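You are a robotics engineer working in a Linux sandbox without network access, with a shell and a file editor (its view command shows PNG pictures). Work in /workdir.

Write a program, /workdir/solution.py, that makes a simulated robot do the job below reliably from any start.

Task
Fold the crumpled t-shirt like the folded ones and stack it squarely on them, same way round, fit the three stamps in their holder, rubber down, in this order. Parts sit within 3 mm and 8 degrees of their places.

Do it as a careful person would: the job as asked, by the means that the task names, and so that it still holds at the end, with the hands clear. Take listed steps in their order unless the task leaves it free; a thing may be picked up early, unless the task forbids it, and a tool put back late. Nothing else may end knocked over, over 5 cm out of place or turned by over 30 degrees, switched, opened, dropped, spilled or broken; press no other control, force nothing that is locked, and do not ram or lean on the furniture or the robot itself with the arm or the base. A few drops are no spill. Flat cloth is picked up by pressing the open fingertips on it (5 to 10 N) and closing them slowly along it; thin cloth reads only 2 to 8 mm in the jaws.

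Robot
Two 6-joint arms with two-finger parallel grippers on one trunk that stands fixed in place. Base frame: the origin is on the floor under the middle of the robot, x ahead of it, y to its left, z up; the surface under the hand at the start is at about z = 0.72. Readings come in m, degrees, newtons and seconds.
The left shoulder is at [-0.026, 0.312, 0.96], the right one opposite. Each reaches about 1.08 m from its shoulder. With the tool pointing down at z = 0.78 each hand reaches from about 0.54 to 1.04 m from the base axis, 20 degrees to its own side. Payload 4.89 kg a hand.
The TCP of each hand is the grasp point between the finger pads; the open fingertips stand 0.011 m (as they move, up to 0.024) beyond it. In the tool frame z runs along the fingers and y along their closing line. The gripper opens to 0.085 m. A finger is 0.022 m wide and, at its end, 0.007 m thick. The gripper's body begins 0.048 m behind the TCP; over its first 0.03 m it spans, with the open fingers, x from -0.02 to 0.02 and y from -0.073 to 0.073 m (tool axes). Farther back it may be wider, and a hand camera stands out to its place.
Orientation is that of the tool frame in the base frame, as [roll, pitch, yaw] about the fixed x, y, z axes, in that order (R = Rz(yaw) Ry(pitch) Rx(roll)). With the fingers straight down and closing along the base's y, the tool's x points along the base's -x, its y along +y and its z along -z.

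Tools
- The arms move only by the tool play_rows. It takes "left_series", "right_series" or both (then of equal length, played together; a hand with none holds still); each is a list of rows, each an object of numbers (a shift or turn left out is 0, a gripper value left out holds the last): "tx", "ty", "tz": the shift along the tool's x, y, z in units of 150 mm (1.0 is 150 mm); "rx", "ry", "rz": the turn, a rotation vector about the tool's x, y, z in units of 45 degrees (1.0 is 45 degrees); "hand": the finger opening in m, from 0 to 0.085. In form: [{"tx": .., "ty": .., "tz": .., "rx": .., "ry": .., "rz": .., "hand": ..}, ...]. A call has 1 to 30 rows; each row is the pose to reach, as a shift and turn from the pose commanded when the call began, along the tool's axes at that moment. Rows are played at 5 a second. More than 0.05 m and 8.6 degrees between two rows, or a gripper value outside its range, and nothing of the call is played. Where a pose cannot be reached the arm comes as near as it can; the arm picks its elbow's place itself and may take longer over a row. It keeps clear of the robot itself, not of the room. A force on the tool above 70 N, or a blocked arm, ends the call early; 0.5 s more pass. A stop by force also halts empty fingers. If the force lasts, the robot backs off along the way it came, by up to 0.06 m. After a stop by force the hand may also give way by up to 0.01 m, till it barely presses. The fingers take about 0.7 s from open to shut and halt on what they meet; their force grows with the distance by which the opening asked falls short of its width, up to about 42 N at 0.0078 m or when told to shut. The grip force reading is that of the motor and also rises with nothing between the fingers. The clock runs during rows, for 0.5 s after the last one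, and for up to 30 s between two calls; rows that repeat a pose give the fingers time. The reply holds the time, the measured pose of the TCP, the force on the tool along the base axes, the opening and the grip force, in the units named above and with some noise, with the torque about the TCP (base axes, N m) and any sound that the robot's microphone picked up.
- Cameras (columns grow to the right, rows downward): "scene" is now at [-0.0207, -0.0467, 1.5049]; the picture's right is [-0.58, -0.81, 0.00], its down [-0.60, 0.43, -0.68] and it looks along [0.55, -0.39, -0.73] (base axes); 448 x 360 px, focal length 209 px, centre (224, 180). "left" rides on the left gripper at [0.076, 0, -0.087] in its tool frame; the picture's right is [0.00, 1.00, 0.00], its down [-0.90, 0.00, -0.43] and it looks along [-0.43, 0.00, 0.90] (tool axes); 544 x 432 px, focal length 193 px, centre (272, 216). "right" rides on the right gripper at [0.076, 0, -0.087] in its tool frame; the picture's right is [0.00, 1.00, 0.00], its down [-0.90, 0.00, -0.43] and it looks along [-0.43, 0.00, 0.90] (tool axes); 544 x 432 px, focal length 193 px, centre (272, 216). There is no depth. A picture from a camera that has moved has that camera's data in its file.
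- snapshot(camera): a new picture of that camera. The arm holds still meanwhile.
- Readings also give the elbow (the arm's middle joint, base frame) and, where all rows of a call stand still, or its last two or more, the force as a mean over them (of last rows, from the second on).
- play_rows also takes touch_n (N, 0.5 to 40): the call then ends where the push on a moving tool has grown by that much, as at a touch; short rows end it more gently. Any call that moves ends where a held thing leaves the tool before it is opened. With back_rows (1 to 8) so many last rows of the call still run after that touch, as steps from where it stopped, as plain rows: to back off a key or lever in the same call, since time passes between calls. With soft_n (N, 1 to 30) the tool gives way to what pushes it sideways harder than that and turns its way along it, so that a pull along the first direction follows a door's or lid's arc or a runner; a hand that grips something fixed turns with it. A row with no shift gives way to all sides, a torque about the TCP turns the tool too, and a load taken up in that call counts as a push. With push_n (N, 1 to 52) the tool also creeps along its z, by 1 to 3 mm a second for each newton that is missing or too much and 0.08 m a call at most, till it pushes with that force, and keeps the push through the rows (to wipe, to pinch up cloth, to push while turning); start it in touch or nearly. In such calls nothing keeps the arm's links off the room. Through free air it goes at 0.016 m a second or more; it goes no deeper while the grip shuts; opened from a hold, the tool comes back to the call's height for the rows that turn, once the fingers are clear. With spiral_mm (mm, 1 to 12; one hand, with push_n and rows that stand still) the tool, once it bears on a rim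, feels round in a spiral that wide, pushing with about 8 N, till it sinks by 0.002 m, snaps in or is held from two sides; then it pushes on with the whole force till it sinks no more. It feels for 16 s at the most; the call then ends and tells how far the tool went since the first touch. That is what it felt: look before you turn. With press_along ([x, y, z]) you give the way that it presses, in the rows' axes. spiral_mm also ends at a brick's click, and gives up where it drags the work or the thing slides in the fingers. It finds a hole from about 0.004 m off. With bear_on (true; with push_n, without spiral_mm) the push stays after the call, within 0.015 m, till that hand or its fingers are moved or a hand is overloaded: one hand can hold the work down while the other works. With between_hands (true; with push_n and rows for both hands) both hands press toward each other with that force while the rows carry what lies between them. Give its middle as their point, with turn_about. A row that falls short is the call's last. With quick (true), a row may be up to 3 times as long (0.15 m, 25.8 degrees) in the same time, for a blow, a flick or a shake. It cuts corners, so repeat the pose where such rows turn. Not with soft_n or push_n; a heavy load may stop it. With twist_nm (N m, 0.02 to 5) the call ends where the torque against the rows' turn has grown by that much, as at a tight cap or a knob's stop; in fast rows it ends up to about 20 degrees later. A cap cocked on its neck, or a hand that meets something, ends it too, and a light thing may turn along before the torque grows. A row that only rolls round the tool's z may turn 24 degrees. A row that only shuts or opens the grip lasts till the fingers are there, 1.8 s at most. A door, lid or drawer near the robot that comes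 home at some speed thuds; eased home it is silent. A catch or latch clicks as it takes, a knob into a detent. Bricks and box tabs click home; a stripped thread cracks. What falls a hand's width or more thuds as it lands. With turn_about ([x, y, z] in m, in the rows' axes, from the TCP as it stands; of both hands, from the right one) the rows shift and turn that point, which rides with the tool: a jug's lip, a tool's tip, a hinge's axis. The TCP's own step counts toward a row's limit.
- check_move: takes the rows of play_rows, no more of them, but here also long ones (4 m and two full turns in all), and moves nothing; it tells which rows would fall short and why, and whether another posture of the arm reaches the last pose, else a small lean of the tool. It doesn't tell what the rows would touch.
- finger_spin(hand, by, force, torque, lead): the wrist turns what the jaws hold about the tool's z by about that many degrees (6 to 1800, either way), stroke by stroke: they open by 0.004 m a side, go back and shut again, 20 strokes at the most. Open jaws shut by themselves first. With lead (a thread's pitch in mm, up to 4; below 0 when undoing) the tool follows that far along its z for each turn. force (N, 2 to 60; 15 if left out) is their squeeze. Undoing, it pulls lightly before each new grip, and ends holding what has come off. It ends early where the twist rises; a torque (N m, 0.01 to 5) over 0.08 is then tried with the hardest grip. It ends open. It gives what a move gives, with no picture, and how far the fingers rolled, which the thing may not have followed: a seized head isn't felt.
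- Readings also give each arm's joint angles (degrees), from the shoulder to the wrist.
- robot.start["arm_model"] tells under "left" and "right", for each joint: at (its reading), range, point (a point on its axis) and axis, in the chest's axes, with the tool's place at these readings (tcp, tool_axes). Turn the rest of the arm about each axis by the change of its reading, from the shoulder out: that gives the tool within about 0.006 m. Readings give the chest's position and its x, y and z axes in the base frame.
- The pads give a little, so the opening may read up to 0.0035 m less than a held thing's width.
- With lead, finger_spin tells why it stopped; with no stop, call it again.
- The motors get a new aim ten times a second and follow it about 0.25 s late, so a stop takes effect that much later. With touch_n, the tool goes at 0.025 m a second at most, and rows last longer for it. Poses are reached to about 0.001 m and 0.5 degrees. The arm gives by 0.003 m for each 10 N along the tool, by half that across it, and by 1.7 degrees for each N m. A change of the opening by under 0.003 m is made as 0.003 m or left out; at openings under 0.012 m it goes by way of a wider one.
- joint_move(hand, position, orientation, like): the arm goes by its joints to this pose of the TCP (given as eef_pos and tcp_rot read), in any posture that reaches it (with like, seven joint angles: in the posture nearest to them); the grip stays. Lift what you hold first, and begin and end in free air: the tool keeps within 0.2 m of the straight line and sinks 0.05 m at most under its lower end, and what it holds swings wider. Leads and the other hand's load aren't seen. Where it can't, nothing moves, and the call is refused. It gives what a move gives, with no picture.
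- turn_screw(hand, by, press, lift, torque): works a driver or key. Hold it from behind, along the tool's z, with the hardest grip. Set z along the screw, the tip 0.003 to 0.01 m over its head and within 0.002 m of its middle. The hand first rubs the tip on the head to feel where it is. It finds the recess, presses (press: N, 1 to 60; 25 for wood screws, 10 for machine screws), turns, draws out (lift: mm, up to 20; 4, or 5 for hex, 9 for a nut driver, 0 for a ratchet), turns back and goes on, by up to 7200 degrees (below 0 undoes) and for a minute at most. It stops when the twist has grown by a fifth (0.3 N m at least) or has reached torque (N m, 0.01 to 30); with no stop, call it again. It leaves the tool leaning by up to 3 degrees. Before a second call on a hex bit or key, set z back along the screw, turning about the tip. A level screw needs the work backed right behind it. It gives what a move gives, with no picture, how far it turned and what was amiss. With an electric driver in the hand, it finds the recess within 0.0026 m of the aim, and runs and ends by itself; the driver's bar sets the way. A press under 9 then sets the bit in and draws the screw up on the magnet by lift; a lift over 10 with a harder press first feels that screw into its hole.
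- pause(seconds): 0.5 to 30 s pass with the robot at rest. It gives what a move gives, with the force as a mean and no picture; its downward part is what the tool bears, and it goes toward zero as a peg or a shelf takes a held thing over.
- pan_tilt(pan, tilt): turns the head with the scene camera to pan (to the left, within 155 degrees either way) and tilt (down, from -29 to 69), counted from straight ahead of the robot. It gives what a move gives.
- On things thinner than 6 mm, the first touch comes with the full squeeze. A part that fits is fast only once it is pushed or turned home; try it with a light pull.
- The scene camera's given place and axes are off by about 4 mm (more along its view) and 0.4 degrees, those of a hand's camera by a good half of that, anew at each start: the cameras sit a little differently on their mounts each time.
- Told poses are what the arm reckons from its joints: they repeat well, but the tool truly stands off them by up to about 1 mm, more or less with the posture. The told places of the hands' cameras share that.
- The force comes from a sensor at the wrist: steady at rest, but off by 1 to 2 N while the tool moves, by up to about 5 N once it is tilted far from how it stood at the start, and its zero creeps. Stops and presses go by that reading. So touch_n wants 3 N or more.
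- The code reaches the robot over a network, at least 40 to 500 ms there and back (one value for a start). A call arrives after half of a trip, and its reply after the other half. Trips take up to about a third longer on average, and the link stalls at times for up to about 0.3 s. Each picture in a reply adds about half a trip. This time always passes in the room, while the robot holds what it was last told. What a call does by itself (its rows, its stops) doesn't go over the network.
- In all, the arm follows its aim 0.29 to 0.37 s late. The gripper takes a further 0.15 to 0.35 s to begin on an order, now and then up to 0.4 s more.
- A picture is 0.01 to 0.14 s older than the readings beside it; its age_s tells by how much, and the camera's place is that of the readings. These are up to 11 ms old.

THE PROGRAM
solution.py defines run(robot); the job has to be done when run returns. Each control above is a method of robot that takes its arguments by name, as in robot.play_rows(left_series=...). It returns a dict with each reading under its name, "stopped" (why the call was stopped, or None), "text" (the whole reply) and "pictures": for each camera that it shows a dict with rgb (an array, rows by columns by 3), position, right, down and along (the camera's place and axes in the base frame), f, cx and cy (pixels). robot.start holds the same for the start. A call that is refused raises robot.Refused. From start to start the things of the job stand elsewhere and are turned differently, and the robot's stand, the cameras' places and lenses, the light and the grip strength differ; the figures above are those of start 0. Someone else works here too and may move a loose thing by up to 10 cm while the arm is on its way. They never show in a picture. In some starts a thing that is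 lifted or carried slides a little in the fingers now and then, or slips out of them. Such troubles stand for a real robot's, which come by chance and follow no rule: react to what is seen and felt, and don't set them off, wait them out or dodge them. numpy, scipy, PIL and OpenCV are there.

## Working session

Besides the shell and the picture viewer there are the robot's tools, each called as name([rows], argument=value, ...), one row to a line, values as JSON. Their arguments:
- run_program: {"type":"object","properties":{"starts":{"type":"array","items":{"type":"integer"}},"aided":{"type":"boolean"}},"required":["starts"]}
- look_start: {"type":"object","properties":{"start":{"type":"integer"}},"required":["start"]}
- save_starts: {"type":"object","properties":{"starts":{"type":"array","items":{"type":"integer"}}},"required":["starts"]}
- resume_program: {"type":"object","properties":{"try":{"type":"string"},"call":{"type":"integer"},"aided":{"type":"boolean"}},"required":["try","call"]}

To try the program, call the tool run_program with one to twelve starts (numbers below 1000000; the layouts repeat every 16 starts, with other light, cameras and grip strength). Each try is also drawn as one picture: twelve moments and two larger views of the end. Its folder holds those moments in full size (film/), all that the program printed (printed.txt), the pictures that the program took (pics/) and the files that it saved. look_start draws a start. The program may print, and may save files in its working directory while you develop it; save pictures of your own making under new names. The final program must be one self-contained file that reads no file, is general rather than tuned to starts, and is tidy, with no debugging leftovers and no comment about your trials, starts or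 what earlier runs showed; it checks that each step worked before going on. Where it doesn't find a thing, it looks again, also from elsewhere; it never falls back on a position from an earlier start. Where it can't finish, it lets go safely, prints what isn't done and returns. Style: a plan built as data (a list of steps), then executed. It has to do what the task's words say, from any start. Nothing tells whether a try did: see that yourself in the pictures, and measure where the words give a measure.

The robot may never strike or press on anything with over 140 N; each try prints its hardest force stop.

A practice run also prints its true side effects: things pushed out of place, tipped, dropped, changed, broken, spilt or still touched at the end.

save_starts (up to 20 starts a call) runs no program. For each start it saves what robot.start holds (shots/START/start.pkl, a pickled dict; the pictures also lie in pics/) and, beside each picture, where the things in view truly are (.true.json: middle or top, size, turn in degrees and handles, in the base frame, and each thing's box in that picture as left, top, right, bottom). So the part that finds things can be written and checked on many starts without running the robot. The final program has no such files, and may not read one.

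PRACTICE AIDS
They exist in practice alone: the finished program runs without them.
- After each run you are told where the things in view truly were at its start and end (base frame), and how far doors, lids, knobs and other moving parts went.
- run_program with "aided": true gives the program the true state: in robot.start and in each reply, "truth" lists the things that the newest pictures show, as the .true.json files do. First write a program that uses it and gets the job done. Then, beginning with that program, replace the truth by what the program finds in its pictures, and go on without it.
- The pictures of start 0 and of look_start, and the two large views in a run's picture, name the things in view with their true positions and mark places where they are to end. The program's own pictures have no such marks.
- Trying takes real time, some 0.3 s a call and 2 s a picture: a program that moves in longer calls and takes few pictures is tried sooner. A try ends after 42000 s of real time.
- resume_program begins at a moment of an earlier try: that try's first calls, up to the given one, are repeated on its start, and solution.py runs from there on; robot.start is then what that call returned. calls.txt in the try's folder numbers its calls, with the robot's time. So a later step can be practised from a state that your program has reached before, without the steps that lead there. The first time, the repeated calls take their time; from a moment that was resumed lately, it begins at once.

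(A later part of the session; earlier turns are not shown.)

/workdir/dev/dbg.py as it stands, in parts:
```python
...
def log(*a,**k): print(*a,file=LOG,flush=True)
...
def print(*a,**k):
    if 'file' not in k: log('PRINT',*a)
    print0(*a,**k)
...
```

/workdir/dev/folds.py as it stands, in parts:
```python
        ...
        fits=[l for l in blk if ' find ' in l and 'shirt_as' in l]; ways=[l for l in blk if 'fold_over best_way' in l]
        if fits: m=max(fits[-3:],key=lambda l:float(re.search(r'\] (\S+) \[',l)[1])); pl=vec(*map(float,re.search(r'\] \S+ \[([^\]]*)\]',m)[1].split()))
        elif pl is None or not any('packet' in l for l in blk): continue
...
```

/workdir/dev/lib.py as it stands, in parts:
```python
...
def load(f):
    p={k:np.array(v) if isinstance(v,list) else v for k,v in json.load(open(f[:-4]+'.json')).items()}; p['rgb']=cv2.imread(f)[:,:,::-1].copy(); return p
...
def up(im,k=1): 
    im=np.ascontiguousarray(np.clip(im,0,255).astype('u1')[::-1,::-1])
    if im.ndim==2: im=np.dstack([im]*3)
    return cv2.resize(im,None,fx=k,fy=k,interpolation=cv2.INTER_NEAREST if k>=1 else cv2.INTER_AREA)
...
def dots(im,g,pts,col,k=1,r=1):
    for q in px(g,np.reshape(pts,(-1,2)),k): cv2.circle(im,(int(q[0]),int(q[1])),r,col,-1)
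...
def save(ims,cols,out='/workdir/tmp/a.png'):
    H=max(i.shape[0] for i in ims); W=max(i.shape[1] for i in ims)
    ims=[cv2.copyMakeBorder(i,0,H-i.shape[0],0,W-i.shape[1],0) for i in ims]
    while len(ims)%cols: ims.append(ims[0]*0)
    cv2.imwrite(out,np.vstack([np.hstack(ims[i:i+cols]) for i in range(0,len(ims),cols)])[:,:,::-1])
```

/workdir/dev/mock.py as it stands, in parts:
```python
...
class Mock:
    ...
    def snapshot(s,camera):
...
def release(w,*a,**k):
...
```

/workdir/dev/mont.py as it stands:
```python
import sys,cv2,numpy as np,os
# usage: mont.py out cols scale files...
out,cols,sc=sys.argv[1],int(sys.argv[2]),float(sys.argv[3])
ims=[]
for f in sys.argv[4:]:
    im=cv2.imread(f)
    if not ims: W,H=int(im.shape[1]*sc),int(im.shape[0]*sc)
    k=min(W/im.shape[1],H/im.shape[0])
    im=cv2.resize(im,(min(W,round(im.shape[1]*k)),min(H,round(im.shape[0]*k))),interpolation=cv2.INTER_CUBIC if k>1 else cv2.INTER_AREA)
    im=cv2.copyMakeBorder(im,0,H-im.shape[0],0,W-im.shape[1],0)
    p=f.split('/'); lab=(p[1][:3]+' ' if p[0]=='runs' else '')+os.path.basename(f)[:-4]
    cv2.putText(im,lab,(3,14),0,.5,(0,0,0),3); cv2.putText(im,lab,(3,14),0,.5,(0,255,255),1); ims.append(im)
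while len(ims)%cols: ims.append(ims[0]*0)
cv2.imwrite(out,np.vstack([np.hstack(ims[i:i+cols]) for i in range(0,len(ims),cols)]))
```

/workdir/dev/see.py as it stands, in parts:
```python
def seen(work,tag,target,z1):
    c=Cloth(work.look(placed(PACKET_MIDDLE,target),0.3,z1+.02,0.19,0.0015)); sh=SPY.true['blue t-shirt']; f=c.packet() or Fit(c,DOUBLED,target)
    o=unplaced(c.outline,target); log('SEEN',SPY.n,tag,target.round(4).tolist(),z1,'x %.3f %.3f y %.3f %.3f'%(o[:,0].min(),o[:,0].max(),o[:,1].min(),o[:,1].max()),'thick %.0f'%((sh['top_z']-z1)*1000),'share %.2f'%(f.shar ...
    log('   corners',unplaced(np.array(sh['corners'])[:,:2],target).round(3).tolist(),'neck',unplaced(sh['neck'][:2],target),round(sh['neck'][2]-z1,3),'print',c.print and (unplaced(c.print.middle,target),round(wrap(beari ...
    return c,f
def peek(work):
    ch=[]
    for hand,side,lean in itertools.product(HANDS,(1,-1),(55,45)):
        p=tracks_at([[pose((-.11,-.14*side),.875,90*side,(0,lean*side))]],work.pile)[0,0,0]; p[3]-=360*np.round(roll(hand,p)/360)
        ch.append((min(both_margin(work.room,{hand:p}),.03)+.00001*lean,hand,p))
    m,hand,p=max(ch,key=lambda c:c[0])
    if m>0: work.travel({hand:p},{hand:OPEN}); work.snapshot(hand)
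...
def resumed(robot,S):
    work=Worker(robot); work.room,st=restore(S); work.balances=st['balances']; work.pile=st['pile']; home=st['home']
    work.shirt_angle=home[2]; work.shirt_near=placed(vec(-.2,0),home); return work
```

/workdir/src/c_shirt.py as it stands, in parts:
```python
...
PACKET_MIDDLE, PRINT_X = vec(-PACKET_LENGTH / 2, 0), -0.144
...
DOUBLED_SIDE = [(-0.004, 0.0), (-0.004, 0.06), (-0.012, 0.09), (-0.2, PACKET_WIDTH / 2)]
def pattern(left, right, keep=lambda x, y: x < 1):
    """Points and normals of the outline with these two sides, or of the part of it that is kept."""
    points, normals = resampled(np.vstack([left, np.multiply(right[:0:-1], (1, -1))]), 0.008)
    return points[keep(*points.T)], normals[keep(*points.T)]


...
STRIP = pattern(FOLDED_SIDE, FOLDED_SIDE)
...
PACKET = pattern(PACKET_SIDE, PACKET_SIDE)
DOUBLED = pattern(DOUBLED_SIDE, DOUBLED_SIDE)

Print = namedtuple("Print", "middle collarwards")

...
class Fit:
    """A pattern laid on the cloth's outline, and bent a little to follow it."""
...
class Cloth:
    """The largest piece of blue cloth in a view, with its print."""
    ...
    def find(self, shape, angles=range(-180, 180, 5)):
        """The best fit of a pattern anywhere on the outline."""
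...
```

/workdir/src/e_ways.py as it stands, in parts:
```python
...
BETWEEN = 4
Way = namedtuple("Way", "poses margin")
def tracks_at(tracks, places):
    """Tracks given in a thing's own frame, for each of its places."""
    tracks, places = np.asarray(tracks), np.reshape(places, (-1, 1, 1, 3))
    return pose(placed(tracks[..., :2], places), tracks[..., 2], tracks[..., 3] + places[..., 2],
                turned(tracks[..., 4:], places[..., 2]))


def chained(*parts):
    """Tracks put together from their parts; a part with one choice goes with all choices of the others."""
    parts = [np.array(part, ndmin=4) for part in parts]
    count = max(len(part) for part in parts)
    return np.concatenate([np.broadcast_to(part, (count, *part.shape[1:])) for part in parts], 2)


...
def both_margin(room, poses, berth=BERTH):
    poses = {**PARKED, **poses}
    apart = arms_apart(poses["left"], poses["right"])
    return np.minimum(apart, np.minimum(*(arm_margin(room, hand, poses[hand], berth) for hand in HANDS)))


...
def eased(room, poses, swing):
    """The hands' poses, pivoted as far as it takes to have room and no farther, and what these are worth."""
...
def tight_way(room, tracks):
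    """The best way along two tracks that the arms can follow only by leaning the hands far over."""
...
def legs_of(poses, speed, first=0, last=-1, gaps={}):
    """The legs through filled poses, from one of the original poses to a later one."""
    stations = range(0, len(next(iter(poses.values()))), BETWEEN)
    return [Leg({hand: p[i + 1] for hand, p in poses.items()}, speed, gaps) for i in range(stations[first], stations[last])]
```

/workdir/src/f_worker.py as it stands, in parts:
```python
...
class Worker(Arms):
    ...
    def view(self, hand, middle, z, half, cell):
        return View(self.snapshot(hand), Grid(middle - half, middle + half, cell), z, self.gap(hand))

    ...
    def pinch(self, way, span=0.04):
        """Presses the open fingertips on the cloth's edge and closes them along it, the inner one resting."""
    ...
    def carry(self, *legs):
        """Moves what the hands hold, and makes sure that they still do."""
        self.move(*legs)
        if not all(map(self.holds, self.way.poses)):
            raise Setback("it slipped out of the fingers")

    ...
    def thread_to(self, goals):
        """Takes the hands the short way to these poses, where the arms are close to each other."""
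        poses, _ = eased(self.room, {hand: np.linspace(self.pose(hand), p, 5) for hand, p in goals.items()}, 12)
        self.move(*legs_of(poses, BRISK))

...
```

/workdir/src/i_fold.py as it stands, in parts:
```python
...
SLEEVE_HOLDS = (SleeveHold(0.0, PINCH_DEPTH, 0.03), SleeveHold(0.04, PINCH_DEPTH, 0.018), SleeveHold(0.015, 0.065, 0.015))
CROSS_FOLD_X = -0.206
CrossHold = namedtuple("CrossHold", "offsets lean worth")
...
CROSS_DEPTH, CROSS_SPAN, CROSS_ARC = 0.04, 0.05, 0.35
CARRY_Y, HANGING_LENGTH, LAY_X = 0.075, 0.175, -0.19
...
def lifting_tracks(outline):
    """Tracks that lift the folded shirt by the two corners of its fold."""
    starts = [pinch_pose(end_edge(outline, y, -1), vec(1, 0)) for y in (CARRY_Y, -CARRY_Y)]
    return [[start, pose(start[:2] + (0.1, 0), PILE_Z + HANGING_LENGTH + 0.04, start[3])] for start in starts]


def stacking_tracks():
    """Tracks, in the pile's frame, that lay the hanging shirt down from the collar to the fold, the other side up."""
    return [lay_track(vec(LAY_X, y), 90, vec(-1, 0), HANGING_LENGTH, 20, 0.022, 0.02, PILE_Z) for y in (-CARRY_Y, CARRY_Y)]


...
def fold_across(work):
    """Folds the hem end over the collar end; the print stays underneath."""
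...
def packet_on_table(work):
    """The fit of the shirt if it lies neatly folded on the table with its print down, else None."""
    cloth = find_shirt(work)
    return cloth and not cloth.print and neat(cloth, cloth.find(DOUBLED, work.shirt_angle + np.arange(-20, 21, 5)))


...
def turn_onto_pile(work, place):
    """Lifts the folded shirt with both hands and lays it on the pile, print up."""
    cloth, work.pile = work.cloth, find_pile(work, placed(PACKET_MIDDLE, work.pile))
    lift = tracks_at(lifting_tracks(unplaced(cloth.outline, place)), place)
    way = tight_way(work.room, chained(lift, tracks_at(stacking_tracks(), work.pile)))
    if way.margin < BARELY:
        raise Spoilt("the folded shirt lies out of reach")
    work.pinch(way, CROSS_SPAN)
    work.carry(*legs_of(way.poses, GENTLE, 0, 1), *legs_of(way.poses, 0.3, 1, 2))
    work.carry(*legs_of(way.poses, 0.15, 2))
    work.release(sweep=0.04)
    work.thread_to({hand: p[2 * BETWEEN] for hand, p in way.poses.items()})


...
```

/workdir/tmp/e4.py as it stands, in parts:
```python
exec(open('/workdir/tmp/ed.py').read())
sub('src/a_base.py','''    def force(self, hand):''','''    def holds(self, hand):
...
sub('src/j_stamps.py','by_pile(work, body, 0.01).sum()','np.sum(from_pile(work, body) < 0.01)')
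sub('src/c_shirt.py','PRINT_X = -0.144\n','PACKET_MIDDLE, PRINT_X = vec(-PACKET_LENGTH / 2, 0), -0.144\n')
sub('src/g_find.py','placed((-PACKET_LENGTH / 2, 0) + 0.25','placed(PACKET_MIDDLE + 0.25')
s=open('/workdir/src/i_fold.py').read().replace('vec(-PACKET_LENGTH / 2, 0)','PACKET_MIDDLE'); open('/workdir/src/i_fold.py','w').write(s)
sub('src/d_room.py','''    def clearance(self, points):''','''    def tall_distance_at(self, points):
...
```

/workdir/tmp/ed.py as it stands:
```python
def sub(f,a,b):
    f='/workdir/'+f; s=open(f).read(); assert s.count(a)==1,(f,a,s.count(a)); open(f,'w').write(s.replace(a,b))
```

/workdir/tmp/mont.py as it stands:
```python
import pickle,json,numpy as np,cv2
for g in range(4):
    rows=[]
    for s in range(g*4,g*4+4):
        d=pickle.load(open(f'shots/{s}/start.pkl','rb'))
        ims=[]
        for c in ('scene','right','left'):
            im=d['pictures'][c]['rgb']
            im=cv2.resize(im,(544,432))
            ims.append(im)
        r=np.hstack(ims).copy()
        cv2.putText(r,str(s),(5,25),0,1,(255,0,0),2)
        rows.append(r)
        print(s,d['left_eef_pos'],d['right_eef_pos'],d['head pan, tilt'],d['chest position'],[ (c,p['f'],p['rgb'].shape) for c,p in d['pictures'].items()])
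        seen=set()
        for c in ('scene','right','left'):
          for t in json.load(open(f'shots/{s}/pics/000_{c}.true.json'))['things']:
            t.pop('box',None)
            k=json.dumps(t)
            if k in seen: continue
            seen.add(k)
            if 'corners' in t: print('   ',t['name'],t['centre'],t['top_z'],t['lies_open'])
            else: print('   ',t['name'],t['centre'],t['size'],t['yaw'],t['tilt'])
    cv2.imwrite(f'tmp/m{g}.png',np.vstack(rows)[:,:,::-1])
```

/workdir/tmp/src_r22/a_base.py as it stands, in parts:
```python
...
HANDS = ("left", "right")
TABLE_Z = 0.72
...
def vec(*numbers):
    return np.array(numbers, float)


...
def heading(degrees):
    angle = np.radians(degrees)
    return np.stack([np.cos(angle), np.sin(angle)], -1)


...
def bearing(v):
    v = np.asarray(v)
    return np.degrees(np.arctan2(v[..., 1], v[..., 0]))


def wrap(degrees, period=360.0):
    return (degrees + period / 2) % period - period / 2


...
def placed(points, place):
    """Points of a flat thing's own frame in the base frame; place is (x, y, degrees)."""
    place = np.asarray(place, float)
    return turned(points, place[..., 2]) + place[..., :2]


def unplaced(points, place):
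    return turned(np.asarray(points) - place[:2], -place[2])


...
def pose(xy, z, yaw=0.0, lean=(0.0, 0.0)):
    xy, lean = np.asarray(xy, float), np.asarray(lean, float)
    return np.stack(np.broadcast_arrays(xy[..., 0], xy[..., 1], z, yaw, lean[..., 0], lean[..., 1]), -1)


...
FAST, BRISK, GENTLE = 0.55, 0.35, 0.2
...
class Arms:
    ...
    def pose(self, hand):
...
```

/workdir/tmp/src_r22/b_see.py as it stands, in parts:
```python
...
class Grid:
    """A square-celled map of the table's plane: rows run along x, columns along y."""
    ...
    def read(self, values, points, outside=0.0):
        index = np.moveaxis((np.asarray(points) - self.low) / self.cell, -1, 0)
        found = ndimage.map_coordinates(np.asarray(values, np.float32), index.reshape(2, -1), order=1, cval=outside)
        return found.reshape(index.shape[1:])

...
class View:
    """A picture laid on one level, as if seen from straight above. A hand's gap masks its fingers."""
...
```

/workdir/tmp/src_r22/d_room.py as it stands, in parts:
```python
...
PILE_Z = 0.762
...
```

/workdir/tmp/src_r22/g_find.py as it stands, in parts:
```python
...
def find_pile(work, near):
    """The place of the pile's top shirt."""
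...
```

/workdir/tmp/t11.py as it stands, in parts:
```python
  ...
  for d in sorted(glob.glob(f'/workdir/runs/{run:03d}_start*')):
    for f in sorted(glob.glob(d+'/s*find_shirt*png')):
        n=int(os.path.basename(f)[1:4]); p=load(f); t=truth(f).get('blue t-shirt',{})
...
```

```bash
cd /workdir; cut -c1-330 runs/023*/log.txt | head -30
```

```text
1  pan=52 tilt=50 real 4 t 212.9 
WAY 0.011864369433148985 {} {'right': [[0.482, 0.113, 0.746, 110.037, -3.515, 0.889], [0.387, 0.078, 1.016, 109.611, -0.97, 2.217], [0.463, 0.515, 1.01, 90.811, 5.614, 39.767], [0.443, 0.516, 0.962, 91.049, 4.295, 34.521], [0.382, 0.519, 0.899, 92.076, 6.842, 24.095], [0.331, 0.518, 0.833, 91.857, -15.204, 24.654], [0.268, 0.516
2 pinch left=18 right=18 real 22 t 221.6  l [0.4605, 0.265, 0.7961] F[-0.1, -0.6, 0.1] g0.0499/0.0 r [0.5105, 0.1198, 0.7975] F[0.6, 0.2, 0.0] g0.0504/0.0
3 pinch left=4 right=4 real 23 t 223.1  l [0.4598, 0.2632, 0.7473] F[-0.9, -0.3, 5.6] g0.0504/1.6 r [0.5063, 0.1215, 0.7473] F[1.0, -0.2, 3.5] g0.0504/0.3
4 pinch left=8 right=8 push_=6 real 95 t 226.1  l [0.4375, 0.2561, 0.7512] F[2.2, 0.1, 7.3] g0.0065/34.9 r [0.4834, 0.1129, 0.7507] F[1.1, 2.0, 6.9] g0.0067/12.3
5 carry left=17 right=17 real 140 t 230.2  l [0.4631, 0.6809, 1.0155] F[-0.5, -3.1, 0.0] g0.0065/35.5 r [0.4606, 0.5171, 1.0058] F[2.8, 5.9, -0.8] g0.0067/11.5
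6 snap scene peek 0.09 1.012
7 carry left=12 right=12 real 112 t 233.5  l [0.2492, 0.6779, 0.8083] F[0.3, -1.2, 1.5] g0.0065/34.7 r [0.2689, 0.5189, 0.8009] F[1.8, 2.5, -1.1] g0.0065/11.0
8 snap scene peek 0.28 0.807
9 release left=6 right=6 real 75 t 236.3  l [0.2417, 0.6707, 0.8951] F[-0.1, -1.3, 0.4] g0.0324/0.1 r [0.2779, 0.5021, 0.8799] F[1.3, 1.3, -1.7] g0.0324/0.1
10 thread_to left=5 right=5 real 6 t 238.5  l [0.4623, 0.68, 1.0157] F[-0.5, -0.6, 0.2] g0.0324/0.1 r [0.4619, 0.5158, 1.0115] F[3.1, 4.5, -0.5] g0.0324/0.1
11 look left=21 right=21 real 16 t 243.6  l [0.3363, 0.6031, 1.0818] F[-0.5, -0.5, 0.6] g0.0847/0.0 r [0.0229, -0.7708, 1.2014] F[0.2, 0.3, -0.4] g0.0324/0.0
12 snap left seen-look 0.3 0.801
  # seen packet 0.97 [ 0.45   0.603 -1.473] area 0.0392 cpu 0.0
SEEN 12 laid [0.4435, 0.605, 1.0831] 0.762 x -0.219 0.002 y -0.095 0.101 thick 39 share 0.97
   corners [[-0.002, 0.085], [-0.212, 0.094], [-0.209, -0.084], [-0.004, -0.091], [0.008, -0.002]] print (array([-0.109, -0.003]), np.float64(-5.291857665481416))
```

```bash
cd /workdir; cat dev/lib.py; cat dev/mock2.py; cat dev/prep.py; grep -h "STRIP\|SEEN" runs/022*/log.txt | cut -c1-170 | head -60
```

```text
import glob,json,sys,pickle,os,time
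for f in sorted(glob.glob('/workdir/src/*.py')): exec(compile(open(f).read(),f,'exec'))
np.set_printoptions(precision=4,suppress=True,linewidth=200)
def load(f):
    p={k:np.array(v) if isinstance(v,list) else v for k,v in json.load(open(f[:-4]+'.json')).items()}; p['rgb']=cv2.imread(f)[:,:,::-1].copy(); return p
def shot(run,s,pat): return sorted(glob.glob(f'/workdir/runs/{run:03d}_start{s}/s*{pat}*png'))
def truth(f): return json.load(open(os.path.dirname(f)+'/true'+os.path.basename(f)[1:4]+'.json'))
def up(im,k=1): 
    im=np.ascontiguousarray(np.clip(im,0,255).astype('u1')[::-1,::-1])
    if im.ndim==2: im=np.dstack([im]*3)
    return cv2.resize(im,None,fx=k,fy=k,interpolation=cv2.INTER_NEAREST if k>=1 else cv2.INTER_AREA)
def px(g,p,k=1):
    n=np.array(g.points.shape[:2]); i=(n-.5-(np.asarray(p)-g.low)/g.cell)*k
    return np.round(i[...,::-1]).astype(int)
def dots(im,g,pts,col,k=1,r=1):
    for q in px(g,np.reshape(pts,(-1,2)),k): cv2.circle(im,(int(q[0]),int(q[1])),r,col,-1)
def label(im,t,y=14): cv2.putText(im,t,(3,y),0,.45,(0,0,0),3); cv2.putText(im,t,(3,y),0,.45,(255,255,0),1); return im
def save(ims,cols,out='/workdir/tmp/a.png'):
    H=max(i.shape[0] for i in ims); W=max(i.shape[1] for i in ims)
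    ims=[cv2.copyMakeBorder(i,0,H-i.shape[0],0,W-i.shape[1],0) for i in ims]
    while len(ims)%cols: ims.append(ims[0]*0)
    cv2.imwrite(out,np.vstack([np.hstack(ims[i:i+cols]) for i in range(0,len(ims),cols)])[:,:,::-1])
# kinematic dry run of a resume experiment
import sys; sys.argv=['x','1']
exec(open('/workdir/dev/mock.py').read().split('t=time.time(); run(')[0])
SH.update(poly=STRIP[0],place=restore(65)[1]['home'])
m=Mock(); run(m); print0(open('log.txt').read()[-4500:])
# prep.py run start: pickles the room of an earlier try for resume experiments
exec(open('/workdir/dev/lib.py').read())
import re
def state(run,s):
    d=f'/workdir/runs/{run:03d}_start{s}'; ov={}
    for f in sorted(glob.glob(d+'/s*_survey.png')): ov.setdefault(os.path.basename(f).split('_')[1],[]).append(load(f))
    bal={c:colour_balance(overviews(c,p,0)) for c,p in ov.items()}
    room=Room([v for c,p in ov.items() for v in overviews(c,p,bal[c])])
    S=[l for l in open(d+'/log.txt').read().split('\n') if l.startswith('SEEN')]; home,pile=(vec(*eval(re.search(r'\[.*\]',l)[0])) for l in S[:2])
    sh=sorted(room.shirts[:2],key=lambda m:norm(room.middle(m)-placed(PACKET_MIDDLE,pile))); room.settle(*sh)
    return dict(room=room.__dict__|{'grid':None},balances=bal,pile=pile,home=home)
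if __name__=='__main__':
    for s in sys.argv[2:]:
        st=state(int(sys.argv[1]),s); pickle.dump(st,open(f'/workdir/tmp/state{s}.pkl','wb')); print(s,st['pile'],st['home'],st['balances'])
  # shirt_as find ['STRIP'] 0.66 [  0.392   0.306 157.197] area 0.78 print False cpu 0.5
  # shirt_as find ['STRIP'] 0.90 [  0.389   0.308 158.105] area 0.61 print False cpu 0.4
  # shirt_as find ['STRIP'] 1.00 [  0.388   0.303 161.336] area 0.58 print False cpu 0.4
  # shirt_as find ['STRIP'] 1.00 [  0.388   0.305 160.805] area 0.58 print False cpu 0.4
SEEN 81 folded [0.3907, 0.317, 153.5395] 0.72 x -0.225 0.009 y -0.104 0.102 thick 36 share 1.00
SEEN 93 saw [0.4869, -0.1496, 0.8301] 0.762 x -0.235 -0.013 y -0.108 0.088 thick 67 share 0.23
SEEN 102 pats [0.4869, -0.1496, 0.8301] 0.762 x -0.237 -0.013 y -0.108 0.088 thick 53 share 0.30
SEEN 112 back [0.3907, 0.317, 153.5395] 0.72 x -0.280 -0.019 y -0.124 0.097 thick 53 share 0.52
SEEN 122 plain [0.4869, -0.1496, 0.8301] 0.762 x -0.239 -0.006 y -0.110 0.125 thick 69 share 0.58
SEEN 131 pats [0.4869, -0.1496, 0.8301] 0.762 x -0.239 -0.006 y -0.110 0.125 thick 47 share 0.59
  # shirt_as find ['STRIP'] 0.66 [   0.272    0.116 -161.768] area 0.74 print False cpu 0.5
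  # shirt_as find ['STRIP'] 1.00 [   0.273    0.114 -160.831] area 0.54 print False cpu 0.4
  # shirt_as find ['STRIP'] 1.00 [   0.274    0.117 -161.532] area 0.54 print False cpu 0.4
SEEN 73 folded [0.279, 0.1176, -160.0341] 0.72 x -0.222 0.006 y -0.096 0.095 thick 39 share 1.00
SEEN 85 plain [0.4435, 0.605, 1.0831] 0.762 x -0.215 -0.009 y -0.125 0.087 thick 73 share 0.88
SEEN 94 pats [0.4435, 0.605, 1.0831] 0.762 x -0.218 -0.009 y -0.126 0.087 thick 52 share 0.90
SEEN 104 back [0.279, 0.1176, -160.0341] 0.72 x -0.236 -0.010 y -0.114 0.105 thick 50 share 0.56
SEEN 114 saw [0.4435, 0.605, 1.0831] 0.762 x -0.221 0.001 y -0.127 0.092 thick 64 share 0.39
SEEN 123 pats [0.4435, 0.605, 1.0831] 0.762 x -0.225 0.006 y -0.126 0.092 thick 59 share 0.48
  # shirt_as find ['STRIP'] 0.66 [  0.386   0.296 158.69 ] area 0.78 print False cpu 0.5
  # shirt_as find ['STRIP'] 0.89 [  0.384   0.294 160.257] area 0.60 print False cpu 0.4
  # shirt_as find ['STRIP'] 1.00 [  0.384   0.297 159.85 ] area 0.56 print False cpu 0.4
  # shirt_as find ['STRIP'] 1.00 [  0.384   0.297 159.849] area 0.56 print False cpu 0.5
SEEN 81 folded [0.3883, 0.296, 159.7834] 0.72 x -0.223 0.007 y -0.096 0.095 thick 37 share 1.00
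SEEN 93 plain [0.4905, -0.1427, 1.9583] 0.762 x -0.240 -0.015 y -0.081 0.194 thick 63 share 0.80
SEEN 102 pats [0.4905, -0.1427, 1.9583] 0.762 x -0.240 -0.015 y -0.082 0.194 thick 44 share 0.79
  # shirt_as find ['STRIP'] 0.69 [  0.474   0.082 178.164] area 0.78 print False cpu 0.5
  # shirt_as find ['STRIP'] 0.98 [  0.467   0.079 167.962] area 0.55 print False cpu 0.5
  # shirt_as find ['STRIP'] 0.99 [  0.467   0.081 167.257] area 0.55 print False cpu 0.5
SEEN 154 folded [0.4767, 0.0876, 164.9551] 0.72 x -0.218 0.009 y -0.103 0.096 thick 38 share 0.98
SEEN 166 saw [0.4167, 0.2807, 46.5962] 0.762 x -0.225 -0.012 y -0.106 0.088 thick 71 share 0.50
SEEN 175 pats [0.4167, 0.2807, 46.5962] 0.762 x -0.227 -0.012 y -0.106 0.087 thick 52 share 0.46
SEEN 185 back [0.4767, 0.0876, 164.9551] 0.72 x -0.214 0.123 y -0.149 0.099 thick 56 share 0.28
SEEN 195 plain [0.4167, 0.2807, 46.5962] 0.762 x -0.238 -0.009 y -0.177 0.099 thick 52 share 0.79
SEEN 204 pats [0.4167, 0.2807, 46.5962] 0.762 x -0.239 -0.010 y -0.177 0.099 thick 43 share 0.80
  # shirt_as find ['STRIP'] 0.67 [   0.257    0.137 -150.315] area 0.75 print False cpu 0.5
  # shirt_as find ['STRIP'] 1.00 [   0.254    0.131 -159.858] area 0.54 print False cpu 0.5
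  # shirt_as find ['STRIP'] 1.00 [   0.255    0.132 -160.11 ] area 0.54 print False cpu 0.5
SEEN 111 folded [0.26, 0.1293, -157.8085] 0.72 x -0.220 0.005 y -0.096 0.097 thick 39 share 0.99
SEEN 123 saw [0.4382, 0.5838, 3.2942] 0.762 x -0.234 -0.015 y -0.102 0.105 thick 64 share 0.36
SEEN 132 pats [0.4382, 0.5838, 3.2942] 0.762 x -0.235 -0.015 y -0.102 0.103 thick 46 share 0.32
SEEN 142 back [0.26, 0.1293, -157.8085] 0.72 x -0.205 0.019 y -0.114 0.122 thick 62 share 0.44
SEEN 152 plain [0.4382, 0.5838, 3.2942] 0.762 x -0.239 -0.006 y -0.120 0.110 thick 57 share 0.66
SEEN 161 pats [0.4382, 0.5838, 3.2942] 0.762 x -0.239 -0.006 y -0.120 0.112 thick 48 share 0.63
```

```bash
cd /workdir; cat > dev/uend.py <<'E'
exec(open('/workdir/dev/lib.py').read())
import re
FOLD_END=pattern(DOUBLED_SIDE,DOUBLED_SIDE,lambda x,y:x<-.14)
ims=[]
for d in ['022_start64','022_start65','022_start67','022_start70','022_start78','024_start65']:
    d='/workdir/runs/'+d; L=open(d+'/log.txt').read().split('\n'); i=[k for k,l in enumerate(L) if l.startswith('SEEN')][0]
    strip=[l for l in L[:i] if 'STRIP' in l][-1]; strip=vec(*map(float,re.findall(r'\[([^\]]*)\]',strip)[1].split()))
    n=int(L[i].split()[1]); f=[f for f in sorted(glob.glob(d+'/s*find_shirt*png')) if int(os.path.basename(f)[1:4])<n][-1]
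    m=placed(PACKET_MIDDLE,strip); c=Cloth(View(load(f),Grid(m-.16,m+.16,.002),TABLE_Z+.008,.085))
    a=c.find(DOUBLED,strip[2]+np.arange(-20,21,5)); b=Fit(c,FOLD_END,a.place); o=unplaced(c.outline,strip)
    u=o[(o[:,0]<o[:,0].min()+.03)&(abs(o[:,1])<.065)]; k=np.polyfit(u[:,1],u[:,0],1)
    print(d[-11:],'doubled',wrap(a.place[2]-strip[2]).round(1),'U',wrap(b.place[2]-strip[2]).round(1),'line',-np.degrees(k[0]).round(1),k[1].round(3),unplaced(placed(vec(-.2,0),b.place),strip),b.share)
    im=up(c.view.rgb,2); dots(im,c.grid,placed(FOLD_END[0],b.place),(255,0,0),2); dots(im,c.grid,placed(STRIP[0],strip),(255,255,0),2); ims.append(im)
save(ims,3)
E
python dev/uend.py
```

```text
022_start64 doubled -4.6 U -5.1 line -4.7 -0.226 [-0.2239  0.0119] 1.0
022_start65 doubled 4.6 U 0.7 line -0.2 -0.229 [-0.2276 -0.0053] 1.0
022_start67 doubled 3.3 U 0.3 line -0.4 -0.229 [-0.2283 -0.0022] 1.0
022_start70 doubled 3.9 U -0.1 line -0.1 -0.228 [-0.2269 -0.0018] 1.0
022_start78 doubled 5.6 U 2.0 line 1.4 -0.226 [-0.2258 -0.0023] 1.0
024_start65 doubled -6.2 U 0.7 line 0.8 -0.205 [-0.2029 -0.0048] 0.9984853395640312
```

View /workdir/tmp/a.png

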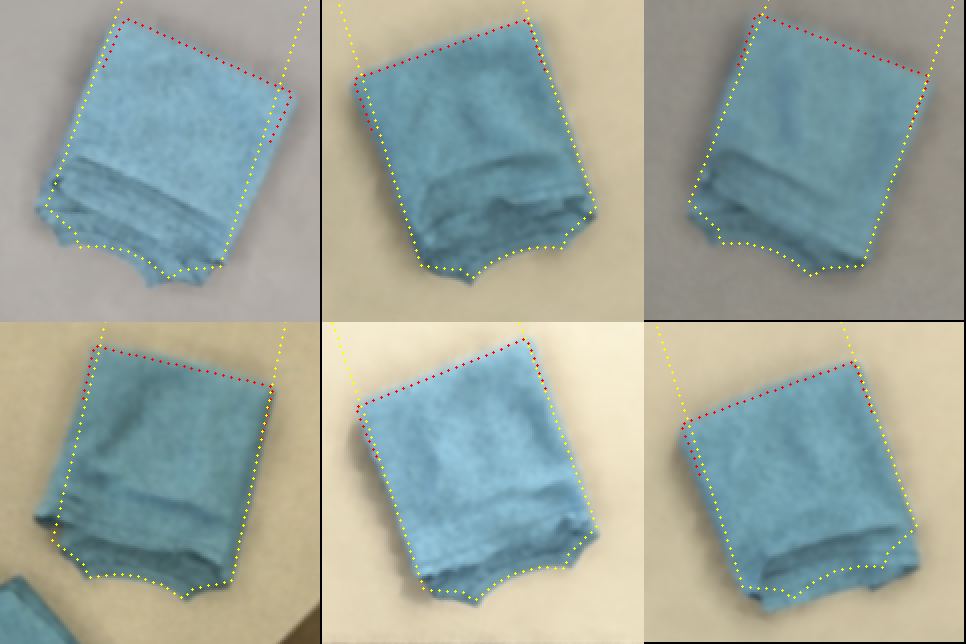

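```bash
cd /workdir; cp -r src tmp/src_r24; python - <<'E'
exec(open('/workdir/tmp/ed.py').read())
sub('src/c_shirt.py','DOUBLED = pattern(DOUBLED_SIDE, DOUBLED_SIDE)\n','DOUBLED = pattern(DOUBLED_SIDE, DOUBLED_SIDE)\nFOLD_END = pattern(DOUBLED_SIDE, DOUBLED_SIDE, lambda x, y: x < -0.14)\n')
sub('src/i_fold.py','CROSS_FOLD_X = -0.206','CROSS_FOLD_X = -0.216')
sub('src/i_fold.py','''    cloth, work.pile = work.cloth, find_pile(work, placed(PACKET_MIDDLE, work.pile))
''','''    cloth, work.pile = work.cloth, find_pile(work, placed(PACKET_MIDDLE, work.pile))
    place = Fit(cloth, FOLD_END, place).place
''')
E
cat > dev/e18.py <<'E'

CAP=60
def held(work,tag):
    for h in HANDS: work.snapshot(h)
    sh=SPY.true['blue t-shirt']; neck=unplaced(sh['neck'][:2],work.pile)
    log('HELD',SPY.n,tag,'neck',neck,round(sh['neck'][2]-PILE_Z,3),'corners',unplaced(np.array(sh['corners'])[:,:2],work.pile).round(3).tolist(),'own',unplaced(np.array(sh['own_corners'])[:,:2],work.pile).round(3).tolist(),work.pile.round(4).tolist())
    return neck
def corrected(work,poses,ahead,turn):
    share=np.interp(np.arange(len(poses['left']))/BETWEEN,(3,5),(0,1)); out={}
    for hand,p in poses.items():
        by=ahead-np.radians(turn)*CARRY_Y*np.sign(unplaced(p[-1,:2],work.pile)[1])
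        out[hand]=p+pose(np.outer(by*share,heading(work.pile[2])),-by*(1-share))
    return eased(work.room,out,5)[0]
def run0(robot):
    work=resumed(robot,65); fold_across(work); place=packet_on_table(work).place
    cloth, work.pile = work.cloth, find_pile(work, placed(PACKET_MIDDLE, work.pile))
    place = Fit(cloth, FOLD_END, place).place
    lift = tracks_at(lifting_tracks(unplaced(cloth.outline, place)), place)
    way = tight_way(work.room, chained(lift, tracks_at(stacking_tracks(), work.pile)))
    work.pinch(way, CROSS_SPAN)
    work.carry(*legs_of(way.poses, GENTLE, 0, 1), *legs_of(way.poses, 0.3, 1, 2)); held(work,'hang')
    work.carry(*legs_of(way.poses, 0.15, 2)); neck=held(work,'first')
    turn=-bearing(neck-(LAY_X,0)); ahead=np.clip(-.012-neck[0],-.01,.01); log('FIX',ahead,turn)
    poses=corrected(work,way.poses,ahead,np.clip(turn,-12,12)); work.way=Way(poses,0); log(both_margin(work.room,poses).round(3))
    back={h:p[::-1] for h,p in poses.items()}
    work.carry(*legs_of(back,GENTLE,0,4)); work.carry(*legs_of(poses,.15,2)); held(work,'second')
    work.release(sweep=0.04); work.thread_to({hand: p[2 * BETWEEN] for hand, p in poses.items()})
    seen(work,'laid',work.pile,PILE_Z); peek(work)
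E
sh dev/build.sh dev/dbg.py dev/see.py dev/e18.py; sed -n 1,200p dev/mock.py | cut -c1-220 | head -80
```

```text
2084 solution.py
# kinematic mock with a scripted shirt. usage: mock.py layout
import sys,pickle,json,os,glob
L=int(sys.argv[1]); os.makedirs(f'/workdir/tmp/mock{L}',exist_ok=True); os.chdir(f'/workdir/tmp/mock{L}')
exec(compile(open('/workdir/solution.py').read(),'/workdir/solution.py','exec'))
def load(f):
    p={k:np.array(v) if isinstance(v,list) else v for k,v in json.load(open(f[:-4]+'.json')).items()}; p['rgb']=cv2.imread(f)[:,:,::-1].copy(); return p
SV=sorted(glob.glob(f'/workdir/runs/009_start{L}/s*sv*.png')); VIEWS=[View(load(f),ROOM_GRID,TABLE_Z,None if 'scene' in f else .085) for f in SV]
Room0=Room; ROOM=Room0(VIEWS); Room=lambda v:ROOM
T={}
for f in glob.glob(f'/workdir/shots/{L}/pics/*.true.json'):
    for t in json.load(open(f))['things']:
        if not(t['name'].startswith('folded') and t['centre'][2]<.74): T[t['name']]=t
for f in glob.glob(f'/workdir/runs/009_start{L}/true*.json'): T.update(json.load(open(f)))
t=T.get('folded blue t-shirt') if L!=6 else dict(centre=[.35,.2],yaw=-45); PC=vec(*t['centre'][:2],t['yaw']+90); PILE=vec(*placed(vec(.107,0),PC),PC[2])
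HOLD=vec(*ROOM.middle(ROOM.holders[0]),PC[2]); ST={s.name:vec(*T[s.name+' stamp']['centre'][:2],T[s.name+' stamp']['yaw']+90) if s.name+' stamp' in T else vec(*placed(vec(-.1,s.pocket[1]),HOLD),20) for s in STAMPS}
hp=load(glob.glob('/workdir/runs/007_start2/s*heap*.png')[0]); c=vec(*HEAPS[2]); HEAP=Cloth(View(hp,Grid(c-.2,c+.2,.002),.728,.085)).outline-c
o=T['blue t-shirt']; full=lambda a,b:pattern(a,b)[0]
SH=dict(poly=HEAP,place=vec(*HEAPS[L],bearing(vec(*o['own_corners'][3][:2])-HEAPS[L])-bearing(hp['own'][3,:2]-c)),pr=None,n=0)
class Mock:
    class Refused(Exception): pass
    def __init__(s):
        s.start=pickle.load(open(f'/workdir/shots/{L}/start.pkl','rb')); s.st=dict(s.start); s.st['text']=''; s.st['t']=0; s.start['truth']=list(T.values()); s.held=None
    def pan_tilt(s,**k): return dict(s.st)
    def snapshot(s,camera):
        if camera=='scene': return dict(pictures=s.start['pictures'],text='')
        R=Rotation.from_euler('xyz',s.st[camera+'_tcp_rot'],degrees=True).as_matrix()
        p=dict(position=s.st[camera+'_eef_pos']+R@[.076,0,-.087],right=R@[0,1,0],down=R@[-.9025,0,-.4307],along=R@[-.4307,0,.9025],f=192.7,cx=272,cy=216)
        im=np.full((432,544,3),(200,186,156),np.uint8)
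        def fill(q,z,col): cv2.fillPoly(im,[(np.stack(project(p,q,z),-1).clip(-2000,2000)*16).round().astype('i4')],col,cv2.LINE_AA,4)
        def pr(pl,z):
            for y,r,col in ((.049,.02,(220,70,70)),(0,.024,(240,240,230)),(-.049,.014,(50,130,90))): fill(placed(circle(2*r)[0]+(0,y),pl),z,col)
        B=(105,146,158); fill(placed(PACKET[0],PILE),.758,B); pr(vec(*placed(vec(-.138,0),PILE),PILE[2]),.758)
        z=SH.get('z',.728); fill(placed(SH['poly'],SH['place']),z,B)
        if SH['pr'] is not None: pr(vec(*placed(vec(*SH['pr'][:2]),SH['place']),SH['place'][2]+SH['pr'][2]),z)
        fill(placed(rectangle(*HOLDER_SIZE)[0],HOLD),RIM_Z,(230,140,68))
        for st in STAMPS: fill(placed(st.shape[0]+st.pocket,HOLD),RIM_Z,(190,116,56))
        for st,col in zip(STAMPS,((220,80,70),(230,205,70),(70,130,95))): fill(placed(st.shape[0],ST[st.name]),.752,(205,160,100)); fill(placed(circle(.014)[0],ST[st.name]),.752,col)
        p['rgb']=im; return dict(pictures={camera:p},text='')
    def play_rows(s,**k):
        a=Arms(s); a.readings=s.st; R0={h:Rotation.from_euler('xyz',s.st[h+'_tcp_rot'],degrees=True) for h in HANDS}; p0={h:vec(*s.st[h+'_eef_pos']) for h in HANDS}
        hs=[h for h in HANDS if h+'_series' in k]; n=len(k[hs[0]+'_series']); assert n<=30; s.st['t']=round(s.st['t']+n*.2+1,1); w=where(1)
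        for i in range(n):
            for h in hs:
                v=np.array([[0]*6]+[list(r.values())[:6] for r in k[h+'_series']]); d=v[i+1]-v[i]; q=3 if k.get('quick') else 1
                assert (Rotation.from_rotvec(v[i,3:]*45,degrees=True).inv()*Rotation.from_rotvec(v[i+1,3:]*45,degrees=True)).magnitude()<.15*q and norm(d[:3])*.15<=.05*q,(d,q)
                s.st[h+'_eef_pos']=(p0[h]+R0[h].apply(v[i+1,:3]*.15*(.2 if w=='pull_taut' else .6 if 'touch_n' in k and w!='grip_stamp' else 1))).round(4).tolist(); s.st[h+'_tcp_rot']=(R0[h]*Rotation.from_rotvec(v[i+1,3:
                if 'hand' in k[h+'_series'][i]: s.st[h+'_finger_gap']=max(.004,k[h+'_series'][i]['hand']+.009*(w=='grip_stamp'))
                s.st[h+'_grasp_force']=15; p=a.pose(h); st=posture(h,p).stretch
                if arm_margin(ROOM,h,p)<-.008: log('WARN margin',h,i,p,arm_margin(ROOM,h,p),arm_margin(None,h,p))
                if st>.815 or st<.16 or abs(roll(h,p))>168: log('WARN',h,i,p,st,roll(h,p))
            ap=arms_apart(a.pose('left'),a.pose('right'))
            if ap<-.005: log('WARN apart',i,ap)
        return dict(s.st)
RNG=np.random.default_rng(int(os.environ.get('SEED',0))+100*L); NOISE=float(os.environ.get('NOISE',0))
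rel0=Worker.release
def release(w,*a,**k):
    who=where(4); P=w.way.poses; E=np.array([p[-1] for p in P.values()]); S=np.array([p[-1-4*BETWEEN] for p in P.values()]); d=unit((E-S).mean(0)[:2]); m=E[:,:2].mean(0); ang=bearing(d)
    F0=np.array([p[0] for p in P.values()]); FU=(E[norm(F0[:,:2]-SH['place'][:2]).argmin(),:2]-m)@turned(d,90)>0
    if 'draw_out' in who: SH.update(poly=np.array([(.02,.01),(-.15,.07),(-.47,.08),(-.46,-.08),(-.15,-.04),(.02,-.01)]),place=vec(*m,ang),pr=(-.23,.01,-90),z=.728)
    elif 'by_ends' in who: SH.update(poly=np.vstack([[(-.105,0)],OPEN_SIDE[5:],np.multiply(OPEN_SIDE[:4:-1],(1,-1))]),place=vec(*(m+.11*d),ang),pr=(-.14,0,0) if FU else None)
    elif 'lay_flat' in who:
        e=RNG.uniform(-1,1,3)*NOISE; d=turned(d,7*e[2]); m=m+.008*e[:2]
        SH.update(poly=FLAT[0],place=vec(*(m+.069*d),bearing(d)) if 'shoulders' in where(5) else vec(*(m-.395*d),bearing(d)+180),pr=None,n=0)
    elif 'fold_side' in who: SH['n']+=len(P); SH.update(poly=[0,full(SLANTED_SIDE,OPEN_SIDE),full(FOLDED_SIDE,OPEN_SIDE),full(FOLDED_SIDE,SLANTED_SIDE),STRIP[0],STRIP[0]][SH['n']])
    elif 'fold_across' in who: SH.update(poly=DOUBLED[0],pr=None)
    elif 'turn_over' in who:
        on=E[0,2]>.785; d=unit(list(P.values())[0][-1,:2]-list(P.values())[0][-3,:2]); SH.update(place=vec(*(m+.062*d),bearing(d)),z=.777 if on else .728,pr=(-.144,0,0) if on else None)
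    elif 'turn_onto' in who: SH.update(poly=PACKET[0],place=PILE,z=.782,pr=(-.144,0,0))
    elif 'set_down' in who: n=min(ST,key=lambda k:norm(ST[k][:2]-F0[0,:2])); ST[n]=vec(*E[0,:2],ST[n][2]+E[0,3]-F0[0,3]); log('MOVED',n,F0[0,:2],E[0,:2])
    elif 'vcarry' in who: SH.update(place=PILE,z=.777)
    elif 'carry_to' in who: SH.update(place=PILE,z=.777)
    rel0(w,*a,**k)
Worker.release=release
t=time.time(); run(Mock()); print0('time',time.time()-t)
```

```bash
cd /workdir; timeout 300 python dev/mock2.py 2>&1 | cut -c1-260 | tail -32
```

```text
11 look left=6 right=6 real 0 t 25.6  l [0.336, 0.603, 1.088] F[0.0, 0.0, 0.0] g0.085/15 r [0.02, -0.77, 1.2] F[0.0, 0.0, 0.0] g0.03/15
12 snap left find_pile-look 0.21 0.838
  # find_pile packet 1.00 [0.44  0.605 0.985] area 0.0366 cpu 0.0
13 pinch left=18 right=18 real 0 t 30.2  l [0.437, 0.2561, 0.7958] F[0.0, 0.0, 0.0] g0.05/15 r [0.49, 0.1123, 0.7958] F[0.0, 0.0, 0.0] g0.05/15
14 pinch left=4 right=4 real 0 t 32.0  l [0.437, 0.2561, 0.7458] F[0.0, 0.0, 0.0] g0.05/15 r [0.49, 0.1123, 0.7458] F[0.0, 0.0, 0.0] g0.05/15
15 snap right pinch-check_cloth_unmoved 0.21 0.838
16 pinch left=8 right=8 push_=6 real 0 t 34.6  l [0.4135, 0.2476, 0.7458] F[0.0, 0.0, 0.0] g0.004/15 r [0.4667, 0.1034, 0.7458] F[0.0, 0.0, 0.0] g0.004/15
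17 carry left=17 right=17 real 0 t 39.0  l [0.4434, 0.6795, 1.001] F[0.0, 0.0, 0.0] g0.004/15 r [0.4442, 0.5155, 0.9962] F[0.0, 0.0, 0.0] g0.004/15
18 snap left held 0.21 0.838
19 snap right held 0.21 0.838
HELD 19 hang neck [-0.043 -0.631] -0.035 corners [[-0.01, -0.58], [-0.169, -0.579], [-0.162, -0.714], [-0.002, -0.739]] own [[-0.13, -0.682], [-0.089, -0.675], [-0.022, -0.714], [-0.141, -0.571]] [0.4396, 0.6047, 0.9848]
20 carry left=11 right=11 real 0 t 42.2  l [0.2467, 0.6764, 0.8079] F[0.0, 0.0, 0.0] g0.004/15 r [0.2639, 0.5152, 0.8008] F[0.0, 0.0, 0.0] g0.004/15
21 snap left held 0.21 0.838
22 snap right held 0.21 0.838
HELD 22 first neck [-0.043 -0.631] -0.035 corners [[-0.01, -0.58], [-0.169, -0.579], [-0.162, -0.714], [-0.002, -0.739]] own [[-0.13, -0.682], [-0.089, -0.675], [-0.022, -0.714], [-0.141, -0.571]] [0.4396, 0.6047, 0.9848]
FIX 0.01 76.92934315051437
[0.013 0.013 0.013 0.014 0.014 0.033 0.03  0.047 0.017 0.018 0.017 0.017 0.016 0.015 0.014 0.012 0.013 0.012 0.012 0.012 0.013 0.012 0.012 0.015 0.021]
23 carry left=10 right=10 real 0 t 45.2  l [0.4434, 0.6795, 1.0067] F[0.0, 0.0, 0.0] g0.004/15 r [0.4442, 0.5155, 0.9705] F[0.0, 0.0, 0.0] g0.004/15
24 carry left=11 right=11 real 0 t 48.4  l [0.241, 0.6763, 0.8079] F[0.0, 0.0, 0.0] g0.004/15 r [0.2896, 0.5156, 0.8008] F[0.0, 0.0, 0.0] g0.004/15
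25 snap left held 0.21 0.838
26 snap right held 0.21 0.838
HELD 26 second neck [-0.043 -0.631] -0.035 corners [[-0.01, -0.58], [-0.169, -0.579], [-0.162, -0.714], [-0.002, -0.739]] own [[-0.13, -0.682], [-0.089, -0.675], [-0.022, -0.714], [-0.141, -0.571]] [0.4396, 0.6047, 0.9848]
27 release left=7 right=7 real 0 t 50.8  l [0.2212, 0.6686, 0.8953] F[0.0, 0.0, 0.0] g0.03/15 r [0.2878, 0.4967, 0.8765] F[0.0, 0.0, 0.0] g0.03/15
28 thread_to left=5 right=5 real 0 t 52.8  l [0.4434, 0.6795, 1.0067] F[0.0, 0.0, 0.0] g0.03/15 r [0.4442, 0.5155, 0.9705] F[0.0, 0.0, 0.0] g0.03/15
29 look left=21 right=21 real 0 t 58.0  l [0.3322, 0.6028, 1.082] F[0.0, 0.0, 0.0] g0.085/15 r [0.02, -0.77, 1.2] F[0.0, 0.0, 0.0] g0.03/15
30 snap left seen-look 0.21 0.838
  # seen packet 1.00 [0.436 0.604 1.088] area 0.0324 cpu 0.0
SEEN 30 laid [0.4396, 0.6047, 0.9848] 0.762 x -0.213 -0.011 y -0.088 0.086 thick 76 share 1.00
   corners [[-0.01, -0.58], [-0.169, -0.579], [-0.162, -0.714], [-0.002, -0.739]] neck [-0.043 -0.631] -0.035 print (array([-0.14 , -0.004]), 0)
31 peek left=15 right=15 real 0 t 62.0  l [0.3321, 0.4628, 0.875] F[0.0, 0.0, 0.0] g0.085/15 r [0.02, -0.77, 1.2] F[0.0, 0.0, 0.0] g0.03/15
32 snap left peek 0.21 0.838
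```

resume_program(try="022_start65", call=63, aided=true)

```text
start 65: the program ran to its end; ended at 255 s after 32 calls; force stops 0; side effects: none; picture: runs/025_start65/film.png
truly, at the start (base frame, m): blue t-shirt middle [0.362, -0.058, 0.755], its own corners (two of the hem, then the upper outer ends) [[0.321, -0.079, 0.723], [0.362, -0.072, 0.721], [0.43, -0.11, 0.721], [0.308, 0.031, 0.721]], the middle of its top edge [0.407, -0.027, 0.727], 21% lying open; square stamp middle [0.479, 0.431, 0.736], turned 176.0 degrees; round stamp middle [0.515, 0.659, 0.736], turned -97.0 degrees; oblong stamp middle [0.515, 0.524, 0.736], turned 156.0 degrees; folded blue t-shirt middle [0.333, 0.603, 0.751], turned -89.0 degrees; folded blue t-shirt middle [0.344, 0.596, 0.73], turned -91.0 degrees
truly, at the end (base frame, m): blue t-shirt middle [0.318, 0.607, 0.777], its own corners (two of the hem, then the upper outer ends) [[0.39, 0.667, 0.771], [0.377, 0.543, 0.776], [0.354, 0.591, 0.767], [0.354, 0.672, 0.776]], the middle of its top edge [0.437, 0.599, 0.763], 29% lying open; square stamp middle [0.479, 0.431, 0.736], turned 176.0 degrees; round stamp middle [0.515, 0.659, 0.736], turned -97.0 degrees; oblong stamp middle [0.515, 0.524, 0.736], turned 156.0 degrees; folded blue t-shirt middle [0.333, 0.603, 0.751], turned -89.0 degrees; folded blue t-shirt middle [0.344, 0.596, 0.73], turned -91.0 degrees
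```

```bash
cd /workdir; grep -A1 "HELD\|SEEN\|FIX" runs/025*/log.txt | grep -v "^--\| carry\|release\|peek" | cut -c1-330; grep "pinch left=8" runs/025*/log.txt | cut -c1-200; N=4 PACK=1 python dev/res.py 25 && cp tmp/a.png tmp/b.png && python dev/mont.py tmp/a.png 2 1 runs/025*/s*held*.png && echo ok
```

```text
HELD 19 hang neck [ 0.04  -0.013] 0.019 corners [[0.036, 0.08], [-0.04, 0.082], [-0.047, -0.062], [0.028, -0.076]] own [[-0.003, 0.055], [-0.007, -0.051], [-0.002, -0.027], [-0.005, 0.064]] [0.4437, 0.6047, 1.05]
HELD 22 first neck [-0.006 -0.024] 0.001 corners [[-0.19, 0.1], [-0.198, -0.085], [-0.028, -0.105], [-0.009, 0.07]] own [[-0.047, 0.048], [-0.07, -0.06], [-0.094, -0.024], [-0.071, 0.061]] [0.4437, 0.6047, 1.05]
FIX -0.005892449475687425 7.306469979726346
[0.013 0.013 0.013 0.013 0.013 0.03  0.034 0.046 0.013 0.013 0.013 0.013 0.013 0.013 0.013 0.013 0.012 0.012 0.012 0.012 0.012 0.014 0.017 0.013 0.012]
HELD 26 second neck [-0.007 -0.006] 0.001 corners [[-0.023, 0.089], [-0.213, 0.095], [-0.195, -0.087], [-0.018, -0.093]] own [[-0.054, 0.063], [-0.071, -0.059], [-0.09, -0.012], [-0.088, 0.069]] [0.4437, 0.6047, 1.05]
SEEN 30 laid [0.4437, 0.6047, 1.05] 0.762 x -0.219 -0.001 y -0.094 0.100 thick 41 share 0.97
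   corners [[-0.021, 0.089], [-0.216, 0.093], [-0.205, -0.087], [-0.015, -0.093]] neck [-0.007 -0.006] 0.001 print (array([-0.119, -0.006]), -5)
6 pinch left=8 right=8 push_=6 real 66 t 196.4  l [0.6197, 0.3049, 0.7471] F[-1.0, -1.4, 6.2] g0.0043/35.0 r [0.6655, 0.1775, 0.7478] F[-0.9, -0.4, 6.7] g0.0067/4.3
16 pinch left=8 right=8 push_=6 real 139 t 224.6  l [0.4235, 0.2559, 0.7508] F[1.5, -0.9, 7.8] g0.0055/35.0 r [0.4711, 0.1105, 0.7516] F[1.9, 2.4, 6.8] g0.0067/34.5
ok
```

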